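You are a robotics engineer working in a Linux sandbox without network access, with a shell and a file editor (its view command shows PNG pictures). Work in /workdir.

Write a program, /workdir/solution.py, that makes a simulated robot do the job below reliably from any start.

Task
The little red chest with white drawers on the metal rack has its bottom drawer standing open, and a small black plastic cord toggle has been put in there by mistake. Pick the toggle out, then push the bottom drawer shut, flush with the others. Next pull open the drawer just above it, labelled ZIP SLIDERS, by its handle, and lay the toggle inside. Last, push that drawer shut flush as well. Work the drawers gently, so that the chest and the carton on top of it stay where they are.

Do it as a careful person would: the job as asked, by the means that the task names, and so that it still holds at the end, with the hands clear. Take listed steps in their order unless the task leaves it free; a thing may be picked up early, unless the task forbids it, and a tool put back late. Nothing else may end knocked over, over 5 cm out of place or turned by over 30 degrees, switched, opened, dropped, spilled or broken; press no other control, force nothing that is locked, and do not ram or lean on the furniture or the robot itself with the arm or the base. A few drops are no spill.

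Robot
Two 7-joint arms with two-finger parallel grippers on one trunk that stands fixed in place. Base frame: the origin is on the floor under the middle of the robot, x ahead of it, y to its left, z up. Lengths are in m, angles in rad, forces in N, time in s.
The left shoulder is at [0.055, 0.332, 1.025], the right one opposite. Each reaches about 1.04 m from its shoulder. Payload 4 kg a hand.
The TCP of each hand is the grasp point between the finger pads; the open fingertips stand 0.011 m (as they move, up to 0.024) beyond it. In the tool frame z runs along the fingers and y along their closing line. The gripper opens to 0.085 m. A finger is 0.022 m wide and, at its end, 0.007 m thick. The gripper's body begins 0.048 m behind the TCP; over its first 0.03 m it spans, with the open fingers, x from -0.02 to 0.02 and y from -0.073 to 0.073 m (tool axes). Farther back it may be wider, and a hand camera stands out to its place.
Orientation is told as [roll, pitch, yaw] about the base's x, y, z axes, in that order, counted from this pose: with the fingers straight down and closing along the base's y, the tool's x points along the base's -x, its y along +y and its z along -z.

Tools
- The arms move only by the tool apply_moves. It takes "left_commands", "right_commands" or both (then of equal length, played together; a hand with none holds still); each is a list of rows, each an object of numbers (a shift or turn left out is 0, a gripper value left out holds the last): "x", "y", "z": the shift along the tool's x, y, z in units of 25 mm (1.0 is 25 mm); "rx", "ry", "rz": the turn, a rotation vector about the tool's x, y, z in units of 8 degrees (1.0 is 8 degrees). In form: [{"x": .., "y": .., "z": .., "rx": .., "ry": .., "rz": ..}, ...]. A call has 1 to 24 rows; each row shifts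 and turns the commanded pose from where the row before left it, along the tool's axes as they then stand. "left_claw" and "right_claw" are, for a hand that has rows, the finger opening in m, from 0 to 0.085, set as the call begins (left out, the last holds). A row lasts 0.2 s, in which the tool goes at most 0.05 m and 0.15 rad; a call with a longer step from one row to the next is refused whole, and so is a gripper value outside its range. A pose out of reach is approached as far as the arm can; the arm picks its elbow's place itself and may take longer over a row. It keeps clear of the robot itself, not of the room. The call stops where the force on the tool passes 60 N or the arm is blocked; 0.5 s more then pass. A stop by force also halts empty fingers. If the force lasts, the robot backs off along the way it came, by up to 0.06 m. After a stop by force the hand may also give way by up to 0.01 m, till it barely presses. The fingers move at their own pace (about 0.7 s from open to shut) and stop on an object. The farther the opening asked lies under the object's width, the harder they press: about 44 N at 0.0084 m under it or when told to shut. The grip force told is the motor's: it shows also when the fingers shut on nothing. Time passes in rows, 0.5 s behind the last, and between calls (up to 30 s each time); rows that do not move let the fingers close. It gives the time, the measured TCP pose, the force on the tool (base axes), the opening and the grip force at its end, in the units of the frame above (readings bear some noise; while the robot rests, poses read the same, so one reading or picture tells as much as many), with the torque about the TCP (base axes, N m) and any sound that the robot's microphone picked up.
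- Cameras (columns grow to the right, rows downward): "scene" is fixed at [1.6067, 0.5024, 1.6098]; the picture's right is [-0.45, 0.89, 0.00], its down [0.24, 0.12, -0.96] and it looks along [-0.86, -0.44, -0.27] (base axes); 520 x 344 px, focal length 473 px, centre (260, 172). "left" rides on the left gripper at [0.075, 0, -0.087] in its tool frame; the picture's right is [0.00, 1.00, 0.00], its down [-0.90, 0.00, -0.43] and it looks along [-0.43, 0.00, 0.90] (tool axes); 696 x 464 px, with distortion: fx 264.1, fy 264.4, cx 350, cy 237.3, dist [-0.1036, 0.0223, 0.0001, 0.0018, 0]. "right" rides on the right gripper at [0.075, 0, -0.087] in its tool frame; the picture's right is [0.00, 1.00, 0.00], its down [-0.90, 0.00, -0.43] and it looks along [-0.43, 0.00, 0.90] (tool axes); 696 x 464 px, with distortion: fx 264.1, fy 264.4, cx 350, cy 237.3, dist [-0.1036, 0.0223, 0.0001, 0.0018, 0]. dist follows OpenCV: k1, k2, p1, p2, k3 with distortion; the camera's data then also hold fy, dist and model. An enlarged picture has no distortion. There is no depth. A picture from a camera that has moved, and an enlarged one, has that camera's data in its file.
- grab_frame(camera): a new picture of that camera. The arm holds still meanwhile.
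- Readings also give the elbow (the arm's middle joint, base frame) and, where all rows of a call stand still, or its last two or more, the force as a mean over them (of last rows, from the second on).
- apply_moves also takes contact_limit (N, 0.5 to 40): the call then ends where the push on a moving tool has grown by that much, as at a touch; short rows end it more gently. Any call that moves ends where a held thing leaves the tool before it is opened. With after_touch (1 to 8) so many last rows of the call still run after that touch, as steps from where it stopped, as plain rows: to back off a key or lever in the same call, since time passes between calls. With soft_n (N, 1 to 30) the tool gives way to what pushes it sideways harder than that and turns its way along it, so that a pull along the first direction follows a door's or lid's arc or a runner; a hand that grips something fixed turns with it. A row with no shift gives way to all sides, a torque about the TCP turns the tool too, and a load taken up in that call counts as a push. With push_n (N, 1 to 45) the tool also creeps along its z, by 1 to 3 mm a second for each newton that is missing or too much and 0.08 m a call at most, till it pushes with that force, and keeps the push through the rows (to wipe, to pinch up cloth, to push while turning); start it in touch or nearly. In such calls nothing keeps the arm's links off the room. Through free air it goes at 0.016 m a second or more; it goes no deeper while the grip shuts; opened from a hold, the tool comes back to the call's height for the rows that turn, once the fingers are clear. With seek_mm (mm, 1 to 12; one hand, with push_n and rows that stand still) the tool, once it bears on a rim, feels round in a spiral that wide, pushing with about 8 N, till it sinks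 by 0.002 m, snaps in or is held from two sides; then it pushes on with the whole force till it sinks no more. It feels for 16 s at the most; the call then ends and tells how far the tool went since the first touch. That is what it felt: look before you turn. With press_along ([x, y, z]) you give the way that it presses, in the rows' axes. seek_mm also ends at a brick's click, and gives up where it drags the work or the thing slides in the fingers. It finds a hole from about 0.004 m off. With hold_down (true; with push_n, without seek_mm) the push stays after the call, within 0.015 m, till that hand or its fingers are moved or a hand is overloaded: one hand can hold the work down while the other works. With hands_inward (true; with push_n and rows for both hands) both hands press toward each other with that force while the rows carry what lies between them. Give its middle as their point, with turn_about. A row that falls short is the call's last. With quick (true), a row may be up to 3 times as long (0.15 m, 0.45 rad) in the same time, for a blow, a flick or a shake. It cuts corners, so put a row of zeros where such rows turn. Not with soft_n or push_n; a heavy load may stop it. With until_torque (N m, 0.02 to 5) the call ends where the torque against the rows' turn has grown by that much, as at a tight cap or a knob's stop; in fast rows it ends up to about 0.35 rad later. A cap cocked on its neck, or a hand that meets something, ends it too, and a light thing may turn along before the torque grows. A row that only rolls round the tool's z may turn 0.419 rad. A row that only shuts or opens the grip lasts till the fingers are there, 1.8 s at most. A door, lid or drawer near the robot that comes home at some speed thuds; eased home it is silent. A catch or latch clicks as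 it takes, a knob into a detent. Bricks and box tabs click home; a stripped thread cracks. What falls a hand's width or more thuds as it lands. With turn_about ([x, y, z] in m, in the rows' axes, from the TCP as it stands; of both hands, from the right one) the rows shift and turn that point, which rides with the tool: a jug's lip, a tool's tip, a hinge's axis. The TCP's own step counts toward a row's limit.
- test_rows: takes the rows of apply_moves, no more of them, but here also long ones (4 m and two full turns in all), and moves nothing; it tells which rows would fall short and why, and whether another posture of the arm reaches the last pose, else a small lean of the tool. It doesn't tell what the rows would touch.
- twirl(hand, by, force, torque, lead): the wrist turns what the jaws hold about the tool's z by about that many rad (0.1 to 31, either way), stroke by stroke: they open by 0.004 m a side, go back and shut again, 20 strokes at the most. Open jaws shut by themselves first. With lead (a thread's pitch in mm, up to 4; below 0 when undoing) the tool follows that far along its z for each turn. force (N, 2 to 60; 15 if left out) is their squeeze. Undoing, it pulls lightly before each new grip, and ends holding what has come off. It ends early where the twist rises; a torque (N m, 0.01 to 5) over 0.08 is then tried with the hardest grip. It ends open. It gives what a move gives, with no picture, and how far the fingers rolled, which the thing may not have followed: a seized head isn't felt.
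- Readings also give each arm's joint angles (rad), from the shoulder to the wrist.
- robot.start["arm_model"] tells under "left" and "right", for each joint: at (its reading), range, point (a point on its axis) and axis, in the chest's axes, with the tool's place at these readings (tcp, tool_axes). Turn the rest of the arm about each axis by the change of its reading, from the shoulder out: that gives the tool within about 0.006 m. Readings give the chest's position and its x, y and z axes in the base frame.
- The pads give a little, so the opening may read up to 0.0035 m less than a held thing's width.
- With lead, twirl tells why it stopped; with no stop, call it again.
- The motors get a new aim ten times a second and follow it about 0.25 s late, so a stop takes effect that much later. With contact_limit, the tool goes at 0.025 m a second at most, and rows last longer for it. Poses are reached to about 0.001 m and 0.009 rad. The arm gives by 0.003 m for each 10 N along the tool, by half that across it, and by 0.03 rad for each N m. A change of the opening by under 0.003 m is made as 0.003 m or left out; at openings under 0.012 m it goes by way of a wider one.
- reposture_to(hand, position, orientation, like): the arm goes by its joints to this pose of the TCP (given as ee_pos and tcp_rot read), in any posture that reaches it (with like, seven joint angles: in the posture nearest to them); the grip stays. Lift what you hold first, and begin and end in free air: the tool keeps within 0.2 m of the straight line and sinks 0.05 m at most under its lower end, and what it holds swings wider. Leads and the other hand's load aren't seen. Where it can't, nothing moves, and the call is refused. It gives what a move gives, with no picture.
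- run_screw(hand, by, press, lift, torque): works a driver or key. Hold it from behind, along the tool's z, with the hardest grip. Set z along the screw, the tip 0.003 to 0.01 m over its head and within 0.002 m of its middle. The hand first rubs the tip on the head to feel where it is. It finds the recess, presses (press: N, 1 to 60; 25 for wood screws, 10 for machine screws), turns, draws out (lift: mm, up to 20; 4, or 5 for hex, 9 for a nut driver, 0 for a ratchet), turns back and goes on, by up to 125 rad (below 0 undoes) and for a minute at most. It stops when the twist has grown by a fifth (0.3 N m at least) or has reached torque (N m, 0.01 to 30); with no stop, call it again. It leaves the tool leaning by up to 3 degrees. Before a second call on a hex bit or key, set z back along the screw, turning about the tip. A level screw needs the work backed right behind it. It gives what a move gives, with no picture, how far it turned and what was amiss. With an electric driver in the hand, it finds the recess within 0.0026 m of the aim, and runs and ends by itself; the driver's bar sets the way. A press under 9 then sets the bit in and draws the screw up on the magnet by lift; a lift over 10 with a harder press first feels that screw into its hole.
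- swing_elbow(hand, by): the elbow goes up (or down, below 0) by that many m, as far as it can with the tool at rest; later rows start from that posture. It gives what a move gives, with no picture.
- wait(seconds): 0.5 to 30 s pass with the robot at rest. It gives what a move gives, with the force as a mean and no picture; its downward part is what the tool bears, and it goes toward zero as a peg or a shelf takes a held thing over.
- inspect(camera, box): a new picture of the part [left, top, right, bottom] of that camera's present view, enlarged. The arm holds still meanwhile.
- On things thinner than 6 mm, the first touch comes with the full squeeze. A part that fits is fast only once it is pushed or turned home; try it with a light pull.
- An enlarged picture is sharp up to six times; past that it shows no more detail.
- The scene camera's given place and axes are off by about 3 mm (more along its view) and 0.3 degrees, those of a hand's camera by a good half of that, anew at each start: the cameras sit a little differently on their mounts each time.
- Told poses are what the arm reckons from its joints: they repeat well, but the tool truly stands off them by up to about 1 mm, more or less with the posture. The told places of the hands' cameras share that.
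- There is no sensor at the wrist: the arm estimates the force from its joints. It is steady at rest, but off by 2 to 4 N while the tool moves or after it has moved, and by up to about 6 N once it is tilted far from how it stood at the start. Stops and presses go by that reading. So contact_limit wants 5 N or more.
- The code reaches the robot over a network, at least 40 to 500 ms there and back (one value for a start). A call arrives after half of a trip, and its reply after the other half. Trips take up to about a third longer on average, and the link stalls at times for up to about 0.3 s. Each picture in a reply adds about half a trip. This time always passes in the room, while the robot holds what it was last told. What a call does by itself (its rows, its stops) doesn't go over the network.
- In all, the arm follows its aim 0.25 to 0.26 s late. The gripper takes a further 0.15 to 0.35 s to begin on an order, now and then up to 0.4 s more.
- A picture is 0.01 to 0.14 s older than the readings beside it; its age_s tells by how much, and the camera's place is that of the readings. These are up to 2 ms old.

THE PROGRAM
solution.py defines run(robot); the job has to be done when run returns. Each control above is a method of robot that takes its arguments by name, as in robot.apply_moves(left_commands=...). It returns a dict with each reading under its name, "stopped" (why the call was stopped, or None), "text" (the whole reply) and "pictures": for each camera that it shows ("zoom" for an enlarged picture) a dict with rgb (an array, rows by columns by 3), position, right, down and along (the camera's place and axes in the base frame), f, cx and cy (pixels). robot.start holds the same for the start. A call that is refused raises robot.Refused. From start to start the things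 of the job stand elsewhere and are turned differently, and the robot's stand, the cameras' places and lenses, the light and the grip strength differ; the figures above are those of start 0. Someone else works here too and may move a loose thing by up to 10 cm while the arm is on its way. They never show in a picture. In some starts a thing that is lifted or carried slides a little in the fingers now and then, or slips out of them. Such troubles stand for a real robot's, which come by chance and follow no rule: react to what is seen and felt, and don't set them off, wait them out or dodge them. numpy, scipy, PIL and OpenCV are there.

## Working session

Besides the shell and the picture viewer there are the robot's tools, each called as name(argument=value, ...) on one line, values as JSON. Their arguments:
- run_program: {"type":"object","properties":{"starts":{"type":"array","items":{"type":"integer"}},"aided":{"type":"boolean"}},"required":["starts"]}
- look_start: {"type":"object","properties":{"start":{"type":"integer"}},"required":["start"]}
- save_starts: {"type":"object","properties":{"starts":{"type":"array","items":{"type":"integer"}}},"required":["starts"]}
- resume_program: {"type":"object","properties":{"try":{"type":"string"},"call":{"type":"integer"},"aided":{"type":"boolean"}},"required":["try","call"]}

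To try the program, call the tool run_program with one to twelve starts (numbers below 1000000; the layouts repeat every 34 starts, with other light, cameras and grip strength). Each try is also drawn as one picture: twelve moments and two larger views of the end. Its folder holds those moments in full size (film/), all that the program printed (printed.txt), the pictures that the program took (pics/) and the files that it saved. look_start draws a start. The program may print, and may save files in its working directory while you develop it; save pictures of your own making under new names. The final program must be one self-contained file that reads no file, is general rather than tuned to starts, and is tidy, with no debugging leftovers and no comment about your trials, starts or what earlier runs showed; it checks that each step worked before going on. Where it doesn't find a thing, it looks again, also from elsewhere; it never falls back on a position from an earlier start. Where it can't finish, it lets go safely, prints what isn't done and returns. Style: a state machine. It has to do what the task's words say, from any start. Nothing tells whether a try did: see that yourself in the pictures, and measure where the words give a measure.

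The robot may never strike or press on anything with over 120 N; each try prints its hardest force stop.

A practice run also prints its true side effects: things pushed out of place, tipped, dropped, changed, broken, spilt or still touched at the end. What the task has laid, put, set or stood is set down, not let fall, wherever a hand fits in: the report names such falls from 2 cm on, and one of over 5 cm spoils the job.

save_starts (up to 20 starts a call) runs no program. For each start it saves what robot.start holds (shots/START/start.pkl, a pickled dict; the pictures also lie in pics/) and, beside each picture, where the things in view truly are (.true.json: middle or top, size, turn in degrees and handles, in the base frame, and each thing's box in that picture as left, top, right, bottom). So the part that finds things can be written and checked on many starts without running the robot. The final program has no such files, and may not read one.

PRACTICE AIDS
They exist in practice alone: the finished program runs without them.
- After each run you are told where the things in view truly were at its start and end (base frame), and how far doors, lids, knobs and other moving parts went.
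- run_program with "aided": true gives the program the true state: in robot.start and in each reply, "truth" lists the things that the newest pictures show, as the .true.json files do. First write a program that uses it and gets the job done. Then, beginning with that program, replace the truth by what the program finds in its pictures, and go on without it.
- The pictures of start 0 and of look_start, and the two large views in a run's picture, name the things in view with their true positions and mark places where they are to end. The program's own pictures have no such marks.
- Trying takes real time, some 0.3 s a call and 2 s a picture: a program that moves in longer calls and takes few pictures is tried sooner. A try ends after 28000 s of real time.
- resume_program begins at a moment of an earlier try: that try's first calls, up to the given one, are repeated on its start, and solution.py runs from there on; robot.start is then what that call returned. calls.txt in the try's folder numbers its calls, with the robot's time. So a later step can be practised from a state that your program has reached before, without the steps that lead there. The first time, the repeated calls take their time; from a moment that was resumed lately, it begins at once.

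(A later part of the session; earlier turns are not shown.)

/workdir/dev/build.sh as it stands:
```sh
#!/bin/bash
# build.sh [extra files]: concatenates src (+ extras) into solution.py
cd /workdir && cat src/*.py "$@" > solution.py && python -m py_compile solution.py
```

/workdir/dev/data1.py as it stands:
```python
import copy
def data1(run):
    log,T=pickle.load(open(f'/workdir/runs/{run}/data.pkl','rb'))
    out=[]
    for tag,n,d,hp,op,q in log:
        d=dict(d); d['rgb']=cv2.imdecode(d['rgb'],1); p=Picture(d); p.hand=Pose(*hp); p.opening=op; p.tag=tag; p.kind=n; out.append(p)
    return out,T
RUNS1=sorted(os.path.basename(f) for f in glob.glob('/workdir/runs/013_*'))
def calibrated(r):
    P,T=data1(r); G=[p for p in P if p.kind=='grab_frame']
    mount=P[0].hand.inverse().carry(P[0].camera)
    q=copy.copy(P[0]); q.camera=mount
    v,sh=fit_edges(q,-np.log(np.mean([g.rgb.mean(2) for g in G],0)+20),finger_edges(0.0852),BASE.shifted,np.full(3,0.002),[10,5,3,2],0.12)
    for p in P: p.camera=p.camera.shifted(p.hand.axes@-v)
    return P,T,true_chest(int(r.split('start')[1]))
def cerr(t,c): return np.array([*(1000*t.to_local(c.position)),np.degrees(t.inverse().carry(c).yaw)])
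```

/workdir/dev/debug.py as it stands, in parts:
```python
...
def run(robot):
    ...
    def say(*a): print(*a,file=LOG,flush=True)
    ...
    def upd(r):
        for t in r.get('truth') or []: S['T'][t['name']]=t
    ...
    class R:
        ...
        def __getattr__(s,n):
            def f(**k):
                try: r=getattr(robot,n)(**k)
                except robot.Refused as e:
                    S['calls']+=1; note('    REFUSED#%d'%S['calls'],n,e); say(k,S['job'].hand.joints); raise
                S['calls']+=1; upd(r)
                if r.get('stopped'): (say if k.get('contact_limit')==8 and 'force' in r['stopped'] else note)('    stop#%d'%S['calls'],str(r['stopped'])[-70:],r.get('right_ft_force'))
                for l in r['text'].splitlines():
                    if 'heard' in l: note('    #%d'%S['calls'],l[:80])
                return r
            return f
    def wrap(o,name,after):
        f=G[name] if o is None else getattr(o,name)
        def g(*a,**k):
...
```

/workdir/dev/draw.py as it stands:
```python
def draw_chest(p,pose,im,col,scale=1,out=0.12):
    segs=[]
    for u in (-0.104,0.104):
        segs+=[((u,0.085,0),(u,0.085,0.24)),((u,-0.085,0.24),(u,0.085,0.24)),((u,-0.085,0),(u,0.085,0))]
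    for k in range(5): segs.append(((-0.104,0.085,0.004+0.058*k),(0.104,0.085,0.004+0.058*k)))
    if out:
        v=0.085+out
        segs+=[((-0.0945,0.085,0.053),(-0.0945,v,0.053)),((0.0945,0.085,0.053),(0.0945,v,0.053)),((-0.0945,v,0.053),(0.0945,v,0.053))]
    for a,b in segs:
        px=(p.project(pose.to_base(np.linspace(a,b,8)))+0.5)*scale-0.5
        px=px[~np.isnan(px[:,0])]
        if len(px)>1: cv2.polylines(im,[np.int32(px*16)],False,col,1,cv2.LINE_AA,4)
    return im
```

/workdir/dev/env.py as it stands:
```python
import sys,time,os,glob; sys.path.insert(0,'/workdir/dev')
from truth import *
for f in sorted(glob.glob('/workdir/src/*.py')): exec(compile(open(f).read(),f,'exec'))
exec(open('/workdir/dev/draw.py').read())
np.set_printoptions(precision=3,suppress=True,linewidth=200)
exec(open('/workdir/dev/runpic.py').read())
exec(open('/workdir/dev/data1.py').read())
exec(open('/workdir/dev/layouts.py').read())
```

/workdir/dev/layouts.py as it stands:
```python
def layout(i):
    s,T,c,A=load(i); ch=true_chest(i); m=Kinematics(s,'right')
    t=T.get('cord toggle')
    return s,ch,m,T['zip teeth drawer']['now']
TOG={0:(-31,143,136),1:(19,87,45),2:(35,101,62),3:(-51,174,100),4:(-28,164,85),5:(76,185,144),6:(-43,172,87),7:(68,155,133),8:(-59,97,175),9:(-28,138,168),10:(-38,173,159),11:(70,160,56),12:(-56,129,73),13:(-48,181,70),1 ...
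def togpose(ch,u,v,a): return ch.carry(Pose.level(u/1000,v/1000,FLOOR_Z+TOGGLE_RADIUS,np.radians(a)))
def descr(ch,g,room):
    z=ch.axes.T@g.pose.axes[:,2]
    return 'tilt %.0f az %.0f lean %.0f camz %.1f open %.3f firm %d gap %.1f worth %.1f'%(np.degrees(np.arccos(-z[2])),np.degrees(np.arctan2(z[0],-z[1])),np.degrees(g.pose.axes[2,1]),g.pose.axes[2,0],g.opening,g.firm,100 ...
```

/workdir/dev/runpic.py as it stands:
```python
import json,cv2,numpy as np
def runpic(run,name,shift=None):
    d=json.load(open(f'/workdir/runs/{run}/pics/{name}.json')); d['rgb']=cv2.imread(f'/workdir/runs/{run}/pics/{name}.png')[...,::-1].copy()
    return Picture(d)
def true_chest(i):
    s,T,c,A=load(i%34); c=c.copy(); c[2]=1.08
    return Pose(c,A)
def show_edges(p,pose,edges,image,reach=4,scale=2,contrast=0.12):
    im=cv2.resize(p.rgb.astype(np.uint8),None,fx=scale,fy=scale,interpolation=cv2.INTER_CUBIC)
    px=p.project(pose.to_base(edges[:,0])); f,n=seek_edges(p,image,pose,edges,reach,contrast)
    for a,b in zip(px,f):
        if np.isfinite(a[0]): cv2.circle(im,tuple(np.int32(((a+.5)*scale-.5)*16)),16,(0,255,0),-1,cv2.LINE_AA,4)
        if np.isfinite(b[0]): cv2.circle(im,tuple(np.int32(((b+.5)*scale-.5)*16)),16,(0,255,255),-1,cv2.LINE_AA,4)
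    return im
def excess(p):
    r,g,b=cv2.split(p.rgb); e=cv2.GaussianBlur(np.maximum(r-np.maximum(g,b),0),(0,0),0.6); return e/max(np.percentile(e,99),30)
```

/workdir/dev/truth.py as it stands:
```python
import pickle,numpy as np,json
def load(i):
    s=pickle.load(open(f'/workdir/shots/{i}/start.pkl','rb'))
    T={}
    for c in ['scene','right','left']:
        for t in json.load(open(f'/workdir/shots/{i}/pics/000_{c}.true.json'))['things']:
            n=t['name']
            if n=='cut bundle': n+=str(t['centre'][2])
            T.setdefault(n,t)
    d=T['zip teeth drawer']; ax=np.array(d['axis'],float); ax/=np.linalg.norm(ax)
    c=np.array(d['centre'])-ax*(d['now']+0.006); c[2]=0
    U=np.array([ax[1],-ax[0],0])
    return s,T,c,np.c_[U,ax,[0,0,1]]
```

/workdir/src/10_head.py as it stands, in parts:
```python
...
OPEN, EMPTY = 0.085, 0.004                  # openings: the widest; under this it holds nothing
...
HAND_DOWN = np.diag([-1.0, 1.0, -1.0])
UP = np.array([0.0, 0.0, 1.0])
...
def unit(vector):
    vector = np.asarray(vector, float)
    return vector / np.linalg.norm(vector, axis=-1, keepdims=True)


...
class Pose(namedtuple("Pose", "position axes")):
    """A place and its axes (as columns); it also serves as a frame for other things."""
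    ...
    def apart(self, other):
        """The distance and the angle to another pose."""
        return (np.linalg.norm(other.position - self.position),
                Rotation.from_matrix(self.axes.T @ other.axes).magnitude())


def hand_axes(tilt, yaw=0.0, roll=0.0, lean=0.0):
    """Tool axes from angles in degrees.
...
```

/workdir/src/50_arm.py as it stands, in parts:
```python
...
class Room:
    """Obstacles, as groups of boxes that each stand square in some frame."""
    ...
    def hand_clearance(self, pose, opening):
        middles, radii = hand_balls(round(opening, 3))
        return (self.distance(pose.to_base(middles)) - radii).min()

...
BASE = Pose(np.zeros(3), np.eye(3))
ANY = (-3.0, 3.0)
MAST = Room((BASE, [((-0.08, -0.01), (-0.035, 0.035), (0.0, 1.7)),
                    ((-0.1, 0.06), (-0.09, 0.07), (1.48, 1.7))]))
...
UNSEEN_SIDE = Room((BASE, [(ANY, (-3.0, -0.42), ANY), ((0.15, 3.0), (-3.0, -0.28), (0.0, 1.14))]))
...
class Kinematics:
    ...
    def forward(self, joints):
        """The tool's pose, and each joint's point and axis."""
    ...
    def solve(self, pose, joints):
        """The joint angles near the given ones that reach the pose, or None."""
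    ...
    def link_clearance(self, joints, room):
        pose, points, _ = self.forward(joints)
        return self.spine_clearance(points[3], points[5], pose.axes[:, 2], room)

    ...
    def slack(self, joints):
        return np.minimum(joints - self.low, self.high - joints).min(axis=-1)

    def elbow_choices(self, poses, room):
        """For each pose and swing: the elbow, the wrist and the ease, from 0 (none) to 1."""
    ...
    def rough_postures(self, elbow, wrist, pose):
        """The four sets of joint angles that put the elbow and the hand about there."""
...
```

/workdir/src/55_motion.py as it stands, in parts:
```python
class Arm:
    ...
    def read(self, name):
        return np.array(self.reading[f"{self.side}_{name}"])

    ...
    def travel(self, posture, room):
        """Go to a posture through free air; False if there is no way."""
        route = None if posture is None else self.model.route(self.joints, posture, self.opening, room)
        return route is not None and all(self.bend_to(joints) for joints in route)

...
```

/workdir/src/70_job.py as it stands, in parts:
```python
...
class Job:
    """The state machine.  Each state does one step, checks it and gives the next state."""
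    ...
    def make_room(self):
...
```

```bash
cd /workdir; python - <<'E'
s=open('dev/debug.py').read()
s=s.replace("""            def f(**k):
                try: r=getattr(robot,n)(**k)""","""            def f(**k):
                prev=S.get('last',robot.start)
                try: r=getattr(robot,n)(**k)""")
s=s.replace("""                S['calls']+=1; upd(r)
""","""                S['calls']+=1; upd(r)
                if 't' in r and 'right_joint angles' in r: S['last']=r
                if n=='reposture_to':
                    h=k['hand']+'_joint angles'; a,b,c=np.array(prev[h]),np.array(k['like']),np.array(r[h]); dt=r['t']-prev['t']
                    if dt>3 or abs(b-c).max()>0.08:
                        (note if dt>6 or abs(b-c).max()>0.3 else say)('    repost#%d %.1fs off %.2f'%(S['calls'],dt,abs(b-c).max())); say('      from',a.round(2),'like',b.round(2),'got',c.round(2))
                        if dt>6: say(r['text'][:600])
""")
open('dev/debug.py','w').write(s)
E
dev/build.sh dev/debug.py; cat runs/020_start1/log.txt | cut -c1-200
```

```text
find_table #0 t=0
make_room #0 t=0
find_chest #7 t=19
  search 3.05 err [0.7, 1.2, 0.0] yaw -0.66
  chest share 1.00 err [0.3, 0.2, -0.7] yaw 0.13
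look_at_chest #12 t=28
  chest share 0.97 err [0.4, -0.0, -1.3] yaw 0.13
  out 118.1 expected 128.0 true 0.12 
find_toggle #15 t=32
  rim err [0.3, 2.3, -0.3] yaw -0.10
  toggle #19 drawer [19.1, -58.8] 45 err [0.3, 0.5, -0.3] 0 tilt 0
reach_for_toggle #19 t=38
  plan tilt 52 az -5 xz 0.8 yz 0.0 open 0.000 gap 3.5 stroke [-13.9, 42.8] eye [-2.1, 1.0, 4.2]
drag_toggle #22 t=52
  pressed to [-1.1, -0.2, 0.4] F [-0.6 -1.5  4.4] #27
  drive 45.0 F [ 0.2 -4.5  4. ]
    short#30 [-0.3, 1.4, -2.6] 0.005 [-2.52 -0.86 -2.17  0.87  0.22  1.65 -1.51]
look_at_chest #32 t=71
  chest share 1.00 err [0.4, 0.1, -1.4] yaw -0.10
  out 118.2 expected 118.1 true 0.1201 
find_toggle #35 t=73
  rim err [0.0, 2.5, -0.5] yaw -0.07
  toggle #39 drawer [2.7, -15.6] 52 err [-0.3, -0.0, -0.5] 7 tilt 0
reach_for_toggle #39 t=80
  plan tilt 28 az 42 xz -0.5 yz 0.0 open 0.038 gap 7.6 firm True eye [-2.1, 1.0, 4.2]
take_toggle #48 t=105
find_toggle #52 t=113
  rim err [0.3, 2.2, -0.4] yaw -0.06
  toggle none #62 at [88.0, 6.1, 6.0] true [-51.3, -67.4, 6.4]
  toggle #63 drawer [-51.4, -67.6] 52 err [-0.1, -0.3, -0.4] 7 tilt 0
reach_for_toggle #63 t=134
  plan tilt 56 az 2 xz 0.0 yz -0.8 open 0.000 gap 5.6 stroke [7.8, 1.8] eye [-2.1, 1.0, 4.2]
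drag_toggle #68 t=153
  pressed to [-0.6, 0.4, -1.4] F [-0.1 -2.7  5.4] #74
  drive 8.0 F [-2.4 -1.8  5.1]
    short#77 [0.2, 0.6, -2.3] 0.004 [-2.23 -1.09 -1.38  1.31 -0.32  1.31 -2.58]
look_at_chest #79 t=168
  chest share 1.00 err [0.3, 0.1, -1.3] yaw -0.06
  out 118.4 expected 118.2 true 0.1201 
find_toggle #84 t=175
  rim err [0.1, 2.2, -0.7] yaw -0.04
  toggle #88 drawer [-43.0, -65.2] 52 err [-0.8, 0.2, -0.7] 7 tilt 0
reach_for_toggle #88 t=181
  plan tilt 52 az 2 xz 0.8 yz 0.0 open 0.000 gap 3.5 stroke [24.8, 37.6] eye [-2.1, 1.0, 4.2]
drag_toggle #91 t=197
  pressed to [0.4, 0.7, 0.9] F [ 0.2 -1.3  3.2] #94
    short#95 [-1.2, -1.9, -0.2] 0.007 [-2.28 -0.96 -1.64  1.13 -0.13  1.42 -1.2 ]
  drive 45.0 F [-0.2 -4.5  3. ]
    short#97 [0.8, 1.4, -2.9] 0.007 [-2.28 -0.96 -1.64  1.12 -0.13  1.43 -1.2 ]
look_at_chest #99 t=214
  chest share 1.00 err [0.3, -0.1, -1.4] yaw -0.04
  out 118.5 expected 118.4 true 0.1202 
find_toggle #102 t=216
  rim err [-0.0, 2.2, -0.4] yaw -0.07
  toggle #106 drawer [-17.8, -26.5] 52 err [-0.8, -0.0, -0.4] 7 tilt 0
reach_for_toggle #106 t=222
  plan tilt 44 az 42 xz 0.7 yz 0.0 open 0.038 gap 5.1 firm True eye [-2.1, 1.0, 4.2]
take_toggle #109 t=233
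  shut to 22.1
lay_toggle #113 t=241
    stop#120 ommanded pose now lies on the row's line, as far along as the tool got [-0.5, -1.8, 1.2]
  touch 7.0 table z 0.7500
find_toggle #123 t=269
  toggle #127 table [-1.0, -1.3] 150 err [-1.5, 0.8, -0.0] -0 tilt 0
shut_drawer #127 t=273
  chest share 1.00 err [0.3, -0.9, -1.8] yaw -0.07
  out 118.5 expected 118.5 true 0.1202 
    short#140 [0.8, 2.3, -1.2] 0.007 [ 1.03  0.95  1.31  1.44  0.34  1.26 -1.61]
  drive 116.7 F [0.7 0.5 1.3]
    short#142 [-0.9, -2.7, -0.3] 0.008 [ 1.06  0.96  1.29  1.37  0.32  1.36 -1.6 ]
  chest share 0.93 err [0.5, -1.0, -1.1] yaw -0.07
  out 3.9 expected 5.2 true 0.0048 
    short#148 [0.4, 3.1, -0.2] 0.003 [ 1.03  0.93  1.3   1.44  0.35  1.25 -1.6 ]
    #149 heard: thud
  drive 7.2 F [-0.8  1.8 -0.1]
    short#150 [0.0, -2.2, -0.1] 0.005 [ 1.05  0.95  1.29  1.38  0.32  1.35 -1.61]
  chest share 0.90 err [0.1, -0.9, -1.0] yaw -0.07
  out -0.9 expected 0.0 true 0.0 
open_drawer #153 t=319
  shut to 6.1
    short#160 [-0.7, -3.0, 0.1] 0.008 [ 1.07  1.16  1.29  1.15 -2.64 -1.48 -0.08]
  drive 118.0 F [ 1.8 -7.7  2.6]
    short#163 [-0.3, 2.2, -2.0] 0.002 [ 1.06  1.19  1.25  0.99 -2.65 -1.64 -0.04]
  chest share 1.00 err [1.3, -0.1, -1.7] yaw -0.07
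  out 115.3 expected 117.8 true 0.1174 
find_toggle #168 t=366
  toggle #175 table [-0.3, -3.0] 151 err [-0.7, -0.9, -0.0] -0 tilt 0
reach_for_toggle #175 t=379
  plan tilt 20 az -29 xz 0.3 yz 0.0 open 0.036 gap 32.3 firm True eye [-2.0, 1.0, 4.1]
take_toggle #178 t=391
    stop#180 ommanded pose now lies on the row's line, as far along as the tool got [0.4, -2.3, 2.4]
  touch -1.9 table z 0.7570
  shut to 22.1
lay_toggle #184 t=404
find_toggle #192 t=423
  rim err [0.7, 2.3, -0.7] yaw 0.11
  toggle #196 drawer [0.0, -1.3] 27 err [0.7, 0.7, -0.7] 0 tilt 0
shut_drawer #196 t=427
  chest share 1.00 err [1.4, -0.4, -1.9] yaw 0.11
  out 115.2 expected 115.3 true 0.1174 
  drive 112.7 F [-0.3  0.7 -0.3]
  chest share 0.97 err [0.9, -0.4, -1.3] yaw 0.11
  out 4.4 expected 5.1 true 0.0055 
    short#212 [-0.2, 2.2, -0.2] 0.0 [ 0.59  0.58  0.33  1.32 -2.17 -1.69  1.2 ]
    #213 heard: thud
  drive 8.0 F [-0.9  1.   1.1]
  chest share 0.97 err [0.9, -0.4, -0.9] yaw 0.11
  out -0.5 expected 0.0 true 0.0004 
```

run_program(starts=[28], aided=true)

```text
start 28: the program ran to its end; ended at 419 s after 215 calls; force stops 0; side effects: none; picture: runs/021_start28/film.png
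truly, at the start (base frame, m): zip teeth drawer middle [0.6, -0.527, 1.102], slid to 0.12 (shut 0.0, open 0.128); zip sliders drawer middle [0.6, -0.647, 1.16], slid to 0.0 (shut 0.0, open 0.128); cut bundle middle [0.18, -0.555, 1.125], turned -95.0 degrees; cut bundle middle [0.18, -0.555, 1.095], turned -90.0 degrees; pattern block middle [0.36, -0.645, 1.19], turned -180.0 degrees
truly, at the end (base frame, m): cord toggle middle [0.601, -0.625, 1.157], turned 107.0 degrees; zip teeth drawer middle [0.6, -0.646, 1.102], slid to 0.0 (shut 0.0, open 0.128); zip sliders drawer middle [0.6, -0.645, 1.16], slid to 0.0007 (shut 0.0, open 0.128); zip ends drawer middle [0.6, -0.646, 1.218], slid to 0.0 (shut 0.0, open 0.128); zip pullers drawer middle [0.6, -0.646, 1.276], slid to 0.0 (shut 0.0, open 0.128); little chest middle [0.6, -0.652, 1.2], turned -180.0 degrees; sealed carton middle [0.59, -0.652, 1.37], turned -180.0 degrees; pattern block middle [0.36, -0.645, 1.19], turned -180.0 degrees; cut bundle middle [0.18, -0.555, 1.125], turned -95.0 degrees; cut bundle middle [0.18, -0.555, 1.095], turned -90.0 degrees; label basket middle [0.6, -0.685, 0.92], turned -180.0 degrees; bag of cords middle [0.561, -0.608, 1.61], turned -180.0 degrees
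truly, parts that move: zip teeth drawer slides from 0 (shut) to 128 (open) mm: 120 at the start, -0 to 120.1 on the way, 0 at the end; zip sliders drawer slides from 0 (shut) to 128 (open) mm: 0 at the start, 0 to 117 on the way, 0.7 at the end; zip ends drawer slides from 0 (shut) to 128 (open) mm: 0 at the start, 0 to 0 on the way, 0 at the end; zip pullers drawer slides from 0 (shut) to 128 (open) mm: 0 at the start, 0 to 0 on the way, 0 at the end
Done: the toggle lies in the ZIP SLIDERS drawer, and both drawers are shut.
cfrDcfrTfrDcfrTLfSOfrTLfS cpu 22 repost#10 3.7s off 0.85; chest share 0.73 err [-0.3, -0.3, 0.5] yaw -0.32; repost#143 4.2s off 0.71; repost#144 18.6s off 2.48
```

```bash
cd /workdir; grep -A8 'repost#' runs/021_start28/log.txt | cut -c1-300; python - <<'E'
exec(open('/workdir/dev/env.py').read())
s,ch,model,out=layout(28)
print(model.low,model.high,model.senses)
E
```

```text
    repost#4 2.5s off 0.16
      from [ 1.58 -0.23  0.48  1.3   0.13  2.05  2.64] like [ 1.54 -0.02  0.7   1.27  0.11  2.    2.11] got [ 1.39 -0.01  0.55  1.26  0.1   2.    2.11]
    repost#5 2.4s off 0.08
      from [ 1.39 -0.01  0.55  1.26  0.1   2.    2.11] like [1.51 0.19 0.92 1.24 0.09 1.95 1.58] got [1.46 0.18 0.84 1.24 0.1  1.96 1.56]
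    repost#6 2.3s off 0.11
      from [1.46 0.18 0.84 1.24 0.1  1.96 1.56] like [1.48 0.41 1.14 1.22 0.07 1.91 1.06] got [1.43 0.38 1.04 1.21 0.1  1.91 1.  ]
    repost#7 2.3s off 0.08
      from [1.43 0.38 1.04 1.21 0.1  1.91 1.  ] like [1.45 0.62 1.36 1.19 0.05 1.86 0.53] got [1.43 0.58 1.28 1.19 0.09 1.86 0.48]
    repost#10 3.7s off 0.85
      from [ 1.4   1.    1.73  1.13  0.06  1.76 -0.58] like [ 1.36  1.26  2.03  1.11 -0.02  1.71 -1.05] got [ 1.35  0.85  1.18  1.1   0.63  1.87 -1.58]
  search 3.28 at [596.5, -651.3, 1080.0] yaw -1.81
  chest share 0.81 at [598.2, -652.8, 1080.3] yaw -0.70
look_at_chest #12 t=25
  chest share 0.91 err [-0.5, 0.8, 0.2] yaw -0.70
  out 117.7 expected 128.0 true 0.12 
find_toggle #15 t=28
  rim err [-0.5, 2.1, 0.4] yaw -0.33
--
    repost#84 2.8s off 0.13
      from [ 0.87  0.97  1.57  1.15  0.16  1.44 -0.61] like [ 1.15  1.32  1.87  1.27 -0.07  1.47 -1.19] got [ 1.17  1.24  1.74  1.27  0.06  1.46 -1.29]
  chest share 0.98 err [-0.3, -0.1, 0.3] yaw -0.29
  out 118.9 expected 118.2 true 0.1201 
find_toggle #86 t=161
  rim err [-0.6, 1.4, 0.6] yaw -0.32
  toggle #90 drawer [-28.5, -12.9] 27 err [-0.9, 0.2, 0.6] -0 tilt 0
reach_for_toggle #90 t=166
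    short#98 [-1.6, -1.2, 0.3] 0.006 [0.37 0.42 0.74 1.25 0.13 1.3  2.14]
--
    repost#103 3.2s off 0.02
      from [0.4  0.39 0.72 1.1  0.16 1.48 2.12] like [0.59 0.46 0.52 1.2  0.31 1.15 2.22] got [0.6  0.47 0.54 1.2  0.3  1.15 2.23]
    stop#107 ommanded pose now lies on the row's line, as far along as the tool got [0.0, 0.4, 0.3]
  touch 6.4 table z 0.7500
find_toggle #110 t=215
  toggle #118 table [-0.1, -4.6] 161 err [-1.9, 0.5, -0.6] -0 tilt 0
shut_drawer #118 t=227
    repost#122 2.6s off 0.10
      from [ 1.16  0.98  1.24  1.25  0.06  1.16 -0.71] like [ 1.16  1.26  1.76  1.27  0.04  1.46 -1.28] got [ 1.17  1.2   1.66  1.27  0.13  1.47 -1.36]
  chest share 0.95 err [-0.5, -0.0, 0.6] yaw -0.32
  out 118.9 expected 118.9 true 0.1201 
    short#128 [1.3, 2.5, -1.1] 0.004 [ 0.89  1.06  1.58  1.56  0.08  0.95 -1.3 ]
  drive 116.4 F [2.6 4.1 0.4]
    short#130 [-0.8, -2.3, -0.1] 0.004 [ 0.95  1.07  1.58  1.53  0.07  1.03 -1.31]
  chest share 0.84 err [-0.2, -0.4, 0.7] yaw -0.32
  out 5.3 expected 5.2 true 0.006 
--
    repost#143 4.2s off 0.71
      from [ 1.08  1.15  1.69  1.51  0.15  1.13 -1.34] like [ 0.93  1.38  1.92  1.45 -0.16  1.13 -1.93] got [ 0.94  1.    1.33  1.45  0.54  1.21 -2.5 ]
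    repost#144 18.6s off 2.48
      from [ 0.94  1.    1.33  1.45  0.54  1.21 -2.5 ] like [ 0.78  1.62  2.15  1.38 -0.48  1.13 -2.52] got [ 0.86  1.2   1.47  1.39 -2.74 -1.07 -0.04]
t: 286.7
left_ee_pos: [0.1601, 0.6399, 1.2249]
left_tcp_rot: [0.0, 0.0, 1.25]
left_ft_force: [1.0, -2.1, -0.3]
left_wrist_torque: [0.33, 0.26, -0.03]
left_grip_width: 0.0853
left_grasp_force: 0.0
--
    repost#152 2.3s off 0.09
      from [ 1.01  0.96  1.15  1.22 -2.54 -1.47  0.42] like [ 1.1   0.82  1.11  1.26 -2.52 -1.47  0.97] got [ 1.08  0.79  1.03  1.26 -2.46 -1.5   0.93]
    repost#153 2.3s off 0.11
      from [ 1.08  0.79  1.03  1.26 -2.46 -1.5   0.93] like [ 1.18  0.65  1.01  1.3  -2.46 -1.5   1.49] got [ 1.13  0.62  0.9   1.3  -2.4  -1.54  1.45]
  chest share 0.88 err [-0.2, 0.1, -0.1] yaw -0.32
  out 115.1 expected 118.3 true 0.117 
find_toggle #155 t=308
  toggle #162 table [-0.2, -5.0] 161 err [-2.0, 0.1, -0.6] -0 tilt 0
reach_for_toggle #162 t=320
  plan tilt 20 az -19 xz -0.3 yz 0.0 open 0.036 gap 32.3 firm True eye [1.3, 0.1, -2.0]
take_toggle #171 t=345
--
    repost#189 2.3s off 0.09
      from [ 0.14  0.52  0.07  0.68 -2.78 -1.72  0.37] like [ 0.19  0.55  0.13  0.65 -2.85 -1.72  0.89] got [ 0.16  0.56  0.04  0.64 -2.8  -1.73  0.86]
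    repost#190 2.2s off 0.08
      from [ 0.16  0.56  0.04  0.64 -2.8  -1.73  0.86] like [ 0.22  0.57  0.13  0.62 -2.89 -1.71  1.39] got [ 0.19  0.58  0.04  0.61 -2.83 -1.72  1.37]
    repost#191 1.5s off 0.09
      from [ 0.19  0.58  0.04  0.61 -2.83 -1.72  1.37] like [ 0.24  0.6   0.35  0.57 -2.91 -1.84  1.62] got [ 0.21  0.6   0.26  0.56 -2.85 -1.85  1.6 ]
    repost#192 1.5s off 0.11
      from [ 0.21  0.6   0.26  0.56 -2.85 -1.85  1.6 ] like [ 0.3   0.63  0.66  0.53 -2.99 -1.96  1.87] got [ 0.27  0.62  0.55  0.53 -2.92 -1.96  1.84]
  rim err [-0.2, 1.3, 0.5] yaw -0.18
  toggle #194 drawer [1.1, -1.2] 17 err [0.0, -0.4, 0.5] 0 tilt 0
shut_drawer #194 t=390
  chest share 0.90 err [-0.2, -0.1, -0.4] yaw -0.18
  out 114.8 expected 115.1 true 0.117 
    short#202 [0.9, 2.4, 0.1] 0.008 [ 0.59  0.56  0.69  1.45 -2.23 -1.35  1.33]
  drive 112.7 F [-0.4  3.7  0.9]
[-3.054 -2.199 -3.054  0.035 -3.054 -2.042 -3.054] [3.054 2.199 3.054 2.531 3.054 2.042 3.054] [ 1.  1. -1.  1. -1.  1. -1.]
```

```bash
cd /workdir; python - <<'E'
exec(open('/workdir/dev/env.py').read())
s,ch,model,out=layout(28)
print(model.shoulder, ch)
for name,q in [('rej',[1.36,1.26,2.03,1.11,-0.02,1.71,-1.05]),('got',[1.35,0.85,1.18,1.1,0.63,1.87,-1.58]),('from',[1.4,1.,1.73,1.13,0.06,1.76,-0.58]),('rej',[0.93,1.38,1.92,1.45,-0.16,1.13,-1.93]),('got',[0.94,1.,1.33,1.45,0.54,1.21,-2.5]),('from',[1.08,1.15,1.69,1.51,0.15,1.13,-1.34]),('rej',[0.78,1.62,2.15,1.38,-0.48,1.13,-2.52]),('got',[0.86,1.2,1.47,1.39,-2.74,-1.07,-0.04]),('ok',[1.15,1.32,1.87,1.27,-0.07,1.47,-1.19]),('got',[1.17,1.24,1.74,1.27,0.06,1.46,-1.29]),('ok',[1.16,1.26,1.76,1.27,0.04,1.46,-1.28])]:
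    q=np.array(q); p,pts,_=model.forward(q)
    print(name,q,'elbow',pts[3],'wrist',pts[5],'tcp',p.position,'clear %.3f'%model.link_clearance(q,MAST))
E
grep -A16 'repost#144' runs/021_start28/log.txt | cut -c1-300 | tail -9
```

```text
[ 0.06  -0.33   1.025] Pose(position=array([ 0.6  , -0.653,  1.08 ]), axes=array([[ 1.,  0.,  0.],
       [-0.,  1.,  0.],
       [ 0.,  0.,  1.]]))
rej [ 1.36  1.26  2.03  1.11 -0.02  1.71 -1.05] elbow [0.158 0.06  1.148] wrist [0.428 0.102 1.304] tcp [ 0.456 -0.202  1.25 ] clear 0.090
got [ 1.35  0.85  1.18  1.1   0.63  1.87 -1.58] elbow [ 0.139 -0.02   1.298] wrist [0.429 0.101 1.307] tcp [ 0.455 -0.202  1.253] clear 0.091
from [ 1.4   1.    1.73  1.13  0.06  1.76 -0.58] elbow [0.133 0.02  1.247] wrist [0.427 0.063 1.352] tcp [ 0.453 -0.214  1.216] clear 0.081
rej [ 0.93  1.38  1.92  1.45 -0.16  1.13 -1.93] elbow [ 0.319 -0.006  1.099] wrist [ 0.567 -0.168  1.205] tcp [ 0.55  -0.475  1.17 ] clear 0.190
got [ 0.94  1.    1.33  1.45  0.54  1.21 -2.5 ] elbow [ 0.279 -0.047  1.247] wrist [ 0.567 -0.164  1.199] tcp [ 0.553 -0.472  1.167] clear 0.186
from [ 1.08  1.15  1.69  1.51  0.15  1.13 -1.34] elbow [0.253 0.005 1.191] wrist [ 0.531 -0.138  1.227] tcp [ 0.53  -0.442  1.171] clear 0.160
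rej [ 0.78  1.62  2.15  1.38 -0.48  1.13 -2.52] elbow [ 0.369 -0.045  0.999] wrist [ 0.602 -0.184  1.159] tcp [ 0.6   -0.493  1.159] clear 0.222
got [ 0.86  1.2   1.47  1.39 -2.74 -1.07 -0.04] elbow [ 0.326 -0.038  1.171] wrist [ 0.602 -0.188  1.157] tcp [ 0.6   -0.498  1.158] clear 0.202
ok [ 1.15  1.32  1.87  1.27 -0.07  1.47 -1.19] elbow [0.24  0.038 1.123] wrist [ 0.532 -0.016  1.226] tcp [ 0.529 -0.321  1.17 ] clear 0.145
got [ 1.17  1.24  1.74  1.27  0.06  1.46 -1.29] elbow [0.228 0.033 1.156] wrist [ 0.53  -0.015  1.228] tcp [ 0.53  -0.319  1.172] clear 0.140
ok [ 1.16  1.26  1.76  1.27  0.04  1.46 -1.28] elbow [0.233 0.034 1.148] wrist [ 0.533 -0.017  1.224] tcp [ 0.531 -0.322  1.171] clear 0.142
left_grasp_force: 0.0
left_joint angles: [0.62, -0.215, 1.573, 1.253, 0.227, 1.88, 2.915]
left_elbow: [-0.001, 0.3879, 1.4369]
right_ee_pos: [0.6, -0.4957, 1.1586]
right_tcp_rot: [-1.574, 0.0, -0.001]
right_ft_force: [0.9, 0.3, 1.0]
right_wrist_torque: [-0.04, 0.02, 0.13]
right_grip_width: 0.0259
right_grasp_force: 0.0
```

```bash
cd /workdir; cat dev/build.sh; cat > dev/ex6.py <<'E'


def run(robot):
    np.set_printoptions(precision=2,suppress=True,linewidth=200)
    job=Job(robot); job.make_room()
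    a=job.hand; m=a.model; LOG=open('log.txt','w')
    import pickle; data=[]
    for pos,ax in [((0.55,-0.33,1.2),hand_axes(80,0)),((0.45,-0.2,1.25),hand_axes(80,0)),((0.6,-0.35,1.2),hand_axes(90,0,90)),((0.5,-0.3,1.25),hand_axes(30,0)),((0.6,-0.3,1.25),hand_axes(60,30)),((0.5,-0.2,1.05),hand_axes(0,0))]:
        pose=Pose(np.array(pos),ax)
        elbow,wrist,ease=m.elbow_choices([pose],UNSEEN_SIDE)
        ks=[k for k in range(len(m.SWINGS)) if ease[0,k]>0]
        print('pose',pos,np.degrees(m.SWINGS[ks]),file=LOG)
        k0=min(ks,key=lambda k:abs(m.SWINGS[k]-0.3))
        for order in ([k for k in ks if k>=k0],[k for k in ks if k<=k0][::-1]):
          for k in order:
            seeds=m.rough_postures(elbow[0,k],wrist[0,k],pose)
            q=m.solve(pose,min(seeds,key=lambda s:np.linalg.norm(s-a.joints)+10*max(0.15-m.slack(s),0)))
            if q is None: continue
            if k==k0 or abs(q-a.joints).max()>1.5:
                if k!=k0: print('  far',file=LOG); break
                if not a.travel(q,UNSEEN_SIDE): print('no travel',file=LOG); break
            t=a.reading['t']; p=m.forward(q)[0]
            try:
                a.reading=robot.reposture_to(hand='right',position=p.position.tolist(),like=q.tolist(),orientation=Rotation.from_matrix(p.axes@HAND_DOWN).as_euler('xyz').tolist())
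            except robot.Refused as e:
                print('  refused',e,file=LOG); continue
            data.append((q,a.joints))
            print('  swing %4.0f'%np.degrees(m.SWINGS[k]),'like',q,'got',a.joints,'off %.2f'%abs(q-a.joints).max(),'dt %.1f'%(a.reading['t']-t),'elbow',m.forward(q)[1][3],file=LOG,flush=True)
    pickle.dump(data,open('data.pkl','wb'))
E
dev/build.sh dev/ex6.py
```

```text
#!/bin/bash
# build.sh [extra files]: concatenates src (+ extras) into solution.py
cd /workdir && cat src/*.py "$@" > solution.py && python -m py_compile solution.py
```

run_program(starts=[28], aided=true)

```text
start 28: the program crashed; ended at 89 s after 57 calls; force stops 0; side effects: none; picture: runs/022_start28/film.png
truly, at the start (base frame, m): zip teeth drawer middle [0.6, -0.527, 1.102], slid to 0.12 (shut 0.0, open 0.128); zip sliders drawer middle [0.6, -0.647, 1.16], slid to 0.0 (shut 0.0, open 0.128); cut bundle middle [0.18, -0.555, 1.125], turned -95.0 degrees; cut bundle middle [0.18, -0.555, 1.095], turned -90.0 degrees; pattern block middle [0.36, -0.645, 1.19], turned -180.0 degrees
truly, at the end (base frame, m): cord toggle middle [0.6, -0.565, 1.099], turned 117.0 degrees; zip teeth drawer middle [0.6, -0.527, 1.102], slid to 0.12 (shut 0.0, open 0.128); zip sliders drawer middle [0.6, -0.647, 1.16], slid to 0.0 (shut 0.0, open 0.128); zip ends drawer middle [0.6, -0.647, 1.218], slid to 0.0 (shut 0.0, open 0.128); zip pullers drawer middle [0.6, -0.647, 1.276], slid to 0.0 (shut 0.0, open 0.128); little chest middle [0.6, -0.653, 1.2], turned -180.0 degrees; sealed carton middle [0.59, -0.653, 1.37], turned -180.0 degrees; pattern block middle [0.36, -0.645, 1.19], turned -180.0 degrees; label basket middle [0.6, -0.685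, 0.92], turned -180.0 degrees
truly, parts that move: zip teeth drawer slides from 0 (shut) to 128 (open) mm: 120 at the start, 120 to 120 on the way, 120 at the end; zip sliders drawer slides from 0 (shut) to 128 (open) mm: 0 at the start, 0 to 0 on the way, 0 at the end; zip ends drawer slides from 0 (shut) to 128 (open) mm: 0 at the start, 0 to 0 on the way, 0 at the end; zip pullers drawer slides from 0 (shut) to 128 (open) mm: 0 at the start, 0 to 0 on the way, 0 at the end
Traceback (most recent call last):
  File "solution.py", line 1444, in run
    k0=min(ks,key=lambda k:abs(m.SWINGS[k]-0.3))
ValueError: min() iterable argument is empty
```

```bash
cd /workdir; cat runs/022_start28/log.txt | cut -c1-200
```

```text
pose (0.55, -0.33, 1.2) [ 22.5  30.   37.5  45.   52.5  60.   67.5  75.   82.5  90.   97.5 105.  112.5 120. ]
  swing   22 like [ 0.82  0.75  0.54  1.16  0.95  1.82 -1.87] got [ 0.82  0.75  0.56  1.15  0.94  1.82 -1.86] off 0.01 dt 0.8 elbow [ 0.26 -0.12  1.33]
  swing   30 like [ 0.89  0.78  0.71  1.16  0.86  1.76 -1.82] got [ 0.9   0.78  0.72  1.16  0.85  1.76 -1.81] off 0.01 dt 1.2 elbow [ 0.25 -0.1   1.32]
  swing   38 like [ 0.96  0.82  0.87  1.17  0.77  1.7  -1.76] got [ 0.95  0.82  0.86  1.16  0.77  1.71 -1.76] off 0.01 dt 1.2 elbow [ 0.25 -0.08  1.31]
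  swing   45 like [ 1.01  0.86  1.02  1.17  0.67  1.65 -1.7 ] got [ 1.    0.86  1.01  1.17  0.68  1.65 -1.7 ] off 0.01 dt 1.2 elbow [ 0.24 -0.06  1.29]
  swing   53 like [ 1.05  0.92  1.16  1.17  0.58  1.6  -1.63] got [ 1.04  0.91  1.13  1.17  0.59  1.61 -1.64] off 0.03 dt 1.2 elbow [ 0.24 -0.04  1.28]
  swing   60 like [ 1.08  0.97  1.29  1.17  0.48  1.56 -1.56] got [ 1.07  0.96  1.27  1.17  0.49  1.57 -1.57] off 0.02 dt 1.1 elbow [ 0.24 -0.03  1.26]
  swing   68 like [ 1.1   1.03  1.42  1.17  0.37  1.53 -1.48] got [ 1.09  1.02  1.39  1.17  0.39  1.54 -1.5 ] off 0.03 dt 1.2 elbow [ 0.24 -0.01  1.23]
  swing   75 like [ 1.11  1.09  1.54  1.17  0.27  1.5  -1.4 ] got [ 1.1   1.08  1.51  1.17  0.29  1.51 -1.42] off 0.03 dt 1.1 elbow [0.24 0.   1.21]
  swing   82 like [ 1.11  1.16  1.66  1.17  0.16  1.49 -1.32] got [ 1.1   1.08  1.51  1.17  0.29  1.51 -1.42] off 0.15 dt 0.8 elbow [0.24 0.01 1.19]
  swing   90 like [ 1.1   1.22  1.77  1.17  0.05  1.48 -1.24] got [ 1.1   1.08  1.51  1.17  0.29  1.51 -1.42] off 0.26 dt 0.9 elbow [0.25 0.02 1.16]
  swing   98 like [ 1.09  1.28  1.88  1.17 -0.06  1.49 -1.16] got [ 1.1   1.07  1.49  1.17  0.31  1.51 -1.44] off 0.39 dt 0.9 elbow [0.26 0.02 1.14]
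  swing  105 like [ 1.07  1.34  1.99  1.17 -0.17  1.5  -1.07] got [ 1.1   1.06  1.48  1.17  0.33  1.52 -1.45] off 0.52 dt 0.8 elbow [0.27 0.02 1.12]
  swing  112 like [ 1.04  1.4   2.1   1.17 -0.28  1.52 -0.99] got [ 1.1   1.06  1.48  1.17  0.32  1.52 -1.45] off 0.63 dt 0.8 elbow [0.28 0.02 1.09]
  swing  120 like [ 1.01  1.45  2.21  1.17 -0.38  1.55 -0.92] got [ 1.1   1.05  1.45  1.17  0.34  1.52 -1.46] off 0.76 dt 0.9 elbow [0.3  0.02 1.07]
  swing   22 like [ 0.82  0.75  0.54  1.16  0.95  1.82 -1.87] got [ 0.83  0.75  0.56  1.16  0.94  1.82 -1.87] off 0.02 dt 0.9 elbow [ 0.26 -0.12  1.33]
pose (0.45, -0.2, 1.25) [ 60.   67.5  75.   82.5  90.   97.5 105.  112.5 120. ]
  swing   60 like [ 1.31  0.93  1.29  1.03  0.54  1.92 -1.51] got [ 1.31  0.93  1.28  1.03  0.55  1.93 -1.51] off 0.01 dt 0.9 elbow [ 0.16 -0.    1.27]
  swing   68 like [ 1.33  0.98  1.42  1.03  0.45  1.89 -1.44] got [ 1.33  0.97  1.39  1.03  0.47  1.9  -1.45] off 0.03 dt 1.1 elbow [0.15 0.01 1.25]
  swing   75 like [ 1.34  1.04  1.54  1.03  0.37  1.86 -1.37] got [ 1.33  0.97  1.39  1.03  0.48  1.9  -1.46] off 0.16 dt 0.8 elbow [0.15 0.02 1.23]
  swing   82 like [ 1.34  1.09  1.66  1.03  0.28  1.84 -1.29] got [ 1.33  0.97  1.39  1.03  0.48  1.9  -1.46] off 0.28 dt 0.9 elbow [0.16 0.03 1.21]
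  swing   90 like [ 1.34  1.15  1.78  1.03  0.19  1.83 -1.22] got [ 1.33  0.97  1.39  1.03  0.48  1.9  -1.46] off 0.39 dt 0.8 elbow [0.16 0.04 1.19]
  swing   98 like [ 1.32  1.2   1.9   1.03  0.1   1.82 -1.14] got [ 1.33  0.96  1.36  1.03  0.49  1.9  -1.47] off 0.54 dt 0.9 elbow [0.17 0.05 1.17]
  swing  105 like [ 1.3   1.25  2.01  1.03  0.01  1.82 -1.06] got [ 1.33  0.96  1.36  1.03  0.49  1.9  -1.47] off 0.65 dt 0.8 elbow [0.18 0.05 1.15]
  swing  112 like [ 1.28  1.3   2.12  1.03 -0.08  1.82 -0.99] got [ 1.32  0.95  1.33  1.03  0.51  1.91 -1.49] off 0.79 dt 0.9 elbow [0.19 0.06 1.13]
  swing  120 like [ 1.25  1.35  2.23  1.02 -0.17  1.84 -0.91] got [ 1.32  0.95  1.33  1.03  0.51  1.91 -1.49] off 0.90 dt 0.8 elbow [0.21 0.06 1.11]
  swing   60 like [ 1.31  0.93  1.29  1.03  0.54  1.92 -1.51] got [ 1.32  0.93  1.3   1.03  0.54  1.92 -1.5 ] off 0.01 dt 0.8 elbow [ 0.16 -0.    1.27]
pose (0.6, -0.35, 1.2) [ 30.   37.5  45.   52.5  60.   67.5  75.   82.5  90.   97.5 105.  112.5 120. ]
  swing   30 like [0.77 0.9  0.65 1.07 1.01 1.75 2.88] got [0.75 0.89 0.6  1.08 1.04 1.77 2.86] off 0.05 dt 0.8 elbow [ 0.3  -0.1   1.28]
  swing   38 like [0.83 0.94 0.8  1.08 0.91 1.69 2.93] got [0.81 0.92 0.76 1.08 0.94 1.71 2.91] off 0.05 dt 1.2 elbow [ 0.3  -0.08  1.27]
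  swing   45 like [0.88 0.98 0.95 1.08 0.81 1.63 2.98] got [0.87 0.97 0.94 1.09 0.82 1.63 2.97] off 0.01 dt 1.3 elbow [ 0.29 -0.06  1.26]
  far
  swing   30 like [0.77 0.9  0.65 1.07 1.01 1.75 2.88] got [0.76 0.9  0.63 1.07 1.02 1.76 2.88] off 0.02 dt 0.8 elbow [ 0.3  -0.1   1.28]
pose (0.5, -0.3, 1.25) []
```

```bash
cd /workdir; cat > /tmp/sw.py <<'E'
exec(open('/workdir/dev/env.py').read())
s,ch,model,out=layout(28)
def swing(q):
    p,pts,_=model.forward(np.array(q)); e,w=pts[3],pts[5]; line=unit(w-model.shoulder); side=unit(np.cross(UP,line)); up=np.cross(line,side)
    d=e-model.shoulder
    return np.degrees(np.arctan2(d@side,d@up)),e,w,d@side,d@up
for name,q in [('rej',[1.36,1.26,2.03,1.11,-0.02,1.71,-1.05]),('from',[1.4,1.,1.73,1.13,0.06,1.76,-0.58]),('rej',[0.93,1.38,1.92,1.45,-0.16,1.13,-1.93]),('from',[1.08,1.15,1.69,1.51,0.15,1.13,-1.34]),('rej',[0.78,1.62,2.15,1.38,-0.48,1.13,-2.52]),('got',[0.86,1.2,1.47,1.39,-2.74,-1.07,-0.04]),('ok',[1.15,1.32,1.87,1.27,-0.07,1.47,-1.19]),('got',[1.17,1.24,1.74,1.27,0.06,1.46,-1.29]),('ok',[1.16,1.26,1.76,1.27,0.04,1.46,-1.28]),
 ('ok',[1.1,1.08,1.51,1.17,0.29,1.51,-1.42]),('rej',[1.11,1.16,1.66,1.17,0.16,1.49,-1.32]),('ok',[1.33,0.98,1.42,1.03,0.45,1.89,-1.44]),('rej',[1.34,1.04,1.54,1.03,0.37,1.86,-1.37])]:
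    a,e,w,sd,up=swing(q); print(name,np.array(q),'swing %.0f'%a,e,w,'side %.3f up %.3f'%(sd,up))
E
python /tmp/sw.py
```

```text
rej [ 1.36  1.26  2.03  1.11 -0.02  1.71 -1.05] swing 105 [0.158 0.06  1.148] [0.428 0.102 1.304] side 0.179 up -0.049
from [ 1.4   1.    1.73  1.13  0.06  1.76 -0.58] swing 81 [0.133 0.02  1.247] [0.427 0.063 1.352] side 0.185 up 0.031
rej [ 0.93  1.38  1.92  1.45 -0.16  1.13 -1.93] swing 100 [ 0.319 -0.006  1.099] [ 0.567 -0.168  1.205] side 0.230 up -0.041
from [ 1.08  1.15  1.69  1.51  0.15  1.13 -1.34] swing 80 [0.253 0.005 1.191] [ 0.531 -0.138  1.227] side 0.237 up 0.042
rej [ 0.78  1.62  2.15  1.38 -0.48  1.13 -2.52] swing 120 [ 0.369 -0.045  0.999] [ 0.602 -0.184  1.159] side 0.194 up -0.112
got [ 0.86  1.2   1.47  1.39 -2.74 -1.07 -0.04] swing 73 [ 0.326 -0.038  1.171] [ 0.602 -0.188  1.157] side 0.215 up 0.067
ok [ 1.15  1.32  1.87  1.27 -0.07  1.47 -1.19] swing 97 [0.24  0.038 1.123] [ 0.532 -0.016  1.226] side 0.207 up -0.025
got [ 1.17  1.24  1.74  1.27  0.06  1.46 -1.29] swing 88 [0.228 0.033 1.156] [ 0.53  -0.015  1.228] side 0.208 up 0.008
ok [ 1.16  1.26  1.76  1.27  0.04  1.46 -1.28] swing 89 [0.233 0.034 1.148] [ 0.533 -0.017  1.224] side 0.208 up 0.002
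ok [ 1.1   1.08  1.51  1.17  0.29  1.51 -1.42] swing 72 [ 0.24  -0.002  1.218] [ 0.551 -0.026  1.254] side 0.184 up 0.059
rej [ 1.11  1.16  1.66  1.17  0.16  1.49 -1.32] swing 82 [0.244 0.012 1.187] [ 0.549 -0.022  1.254] side 0.192 up 0.026
ok [ 1.33  0.98  1.42  1.03  0.45  1.89 -1.44] swing 66 [0.155 0.01  1.254] [0.451 0.103 1.305] side 0.158 up 0.070
rej [ 1.34  1.04  1.54  1.03  0.37  1.86 -1.37] swing 74 [0.155 0.024 1.232] [0.451 0.105 1.302] side 0.166 up 0.048
```

```bash
cd /workdir; cat > dev/ex6.py <<'E'


def run(robot):
    np.set_printoptions(precision=2,suppress=True,linewidth=200)
    job=Job(robot); job.make_room()
    a=job.hand; m=a.model; LOG=open('log.txt','w')
    import pickle; data=[]; rng=np.random.default_rng(int(abs(robot.start['right_ee_pos'][0])*1e4))
    room=Room((BASE,[(ANY,(-3,-0.45),ANY)])); n=0
    while n<16:
        pos=rng.uniform((0.4,-0.38,1.1),(0.75,-0.2,1.3)); ax=hand_axes(rng.uniform(10,90),rng.uniform(-30,50),rng.choice([0,90,180,-90]))
        pose=Pose(pos,ax)
        elbow,wrist,ease=m.elbow_choices([pose],room)
        ks=[k for k in range(len(m.SWINGS)) if ease[0,k]>0 and m.SWINGS[k]>0.7]
        if len(ks)<10 or room.hand_clearance(pose,OPEN)<0.02: continue
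        n+=1; print('pose',pos,ax[:,2],file=LOG); bad=0
        for k in ks:
            seeds=m.rough_postures(elbow[0,k],wrist[0,k],pose)
            q=m.solve(pose,min(seeds,key=lambda s:np.linalg.norm(s-a.joints)+(30*max(1.0-m.slack(s*[1,0,1,0,1,0,1]+[0,0,0,1.2,0,0,0]),0) if k==ks[0] else 0)))
            if q is None: break
            if k==ks[0]:
                if not a.travel(q,room): print('no travel',file=LOG); break
            elif abs(q-a.joints).max()>1.5: print('  far',file=LOG); break
            t=a.reading['t']; p=m.forward(q)[0]; before=a.joints
            try:
                a.reading=robot.reposture_to(hand='right',position=p.position.tolist(),like=q.tolist(),orientation=Rotation.from_matrix(p.axes@HAND_DOWN).as_euler('xyz').tolist())
            except robot.Refused as e:
                print('  refused',e,file=LOG); continue
            data.append((before,q,a.joints))
            print('  swing %4.0f'%np.degrees(m.SWINGS[k]),'like',q,'got',a.joints,'off %.2f'%abs(q-a.joints).max(),'dt %.1f'%(a.reading['t']-t),'elbow',m.forward(q)[1][3],'err %.1f'%(1000*m.forward(a.joints)[0].apart(a.pose)[0]),file=LOG,flush=True)
            bad+=abs(q-a.joints).max()>0.1
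            if bad>1: break
    pickle.dump(data,open('data.pkl','wb'))
E
dev/build.sh dev/ex6.py
```

```text
(no output)
```

run_program(starts=[28], aided=true)

```text
start 28: the program ran to its end; ended at 328 s after 211 calls; force stops 0; side effects: none; picture: runs/023_start28/film.png
truly, at the start (base frame, m): zip teeth drawer middle [0.6, -0.527, 1.102], slid to 0.12 (shut 0.0, open 0.128); zip sliders drawer middle [0.6, -0.647, 1.16], slid to 0.0 (shut 0.0, open 0.128); cut bundle middle [0.18, -0.555, 1.125], turned -95.0 degrees; cut bundle middle [0.18, -0.555, 1.095], turned -90.0 degrees; pattern block middle [0.36, -0.645, 1.19], turned -180.0 degrees
truly, at the end (base frame, m): cord toggle middle [0.6, -0.565, 1.099], turned 117.0 degrees; zip teeth drawer middle [0.6, -0.527, 1.102], slid to 0.12 (shut 0.0, open 0.128); zip sliders drawer middle [0.6, -0.647, 1.16], slid to 0.0 (shut 0.0, open 0.128); zip ends drawer middle [0.6, -0.647, 1.218], slid to 0.0 (shut 0.0, open 0.128); zip pullers drawer middle [0.6, -0.647, 1.276], slid to 0.0 (shut 0.0, open 0.128); little chest middle [0.6, -0.653, 1.2], turned -180.0 degrees; sealed carton middle [0.59, -0.653, 1.37], turned -180.0 degrees; pattern block middle [0.36, -0.645, 1.19], turned -180.0 degrees
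truly, parts that move: zip teeth drawer slides from 0 (shut) to 128 (open) mm: 120 at the start, 120 to 120 on the way, 120 at the end; zip sliders drawer slides from 0 (shut) to 128 (open) mm: 0 at the start, 0 to 0 on the way, 0 at the end; zip ends drawer slides from 0 (shut) to 128 (open) mm: 0 at the start, 0 to 0 on the way, 0 at the end; zip pullers drawer slides from 0 (shut) to 128 (open) mm: 0 at the start, 0 to 0 on the way, 0 at the end
```

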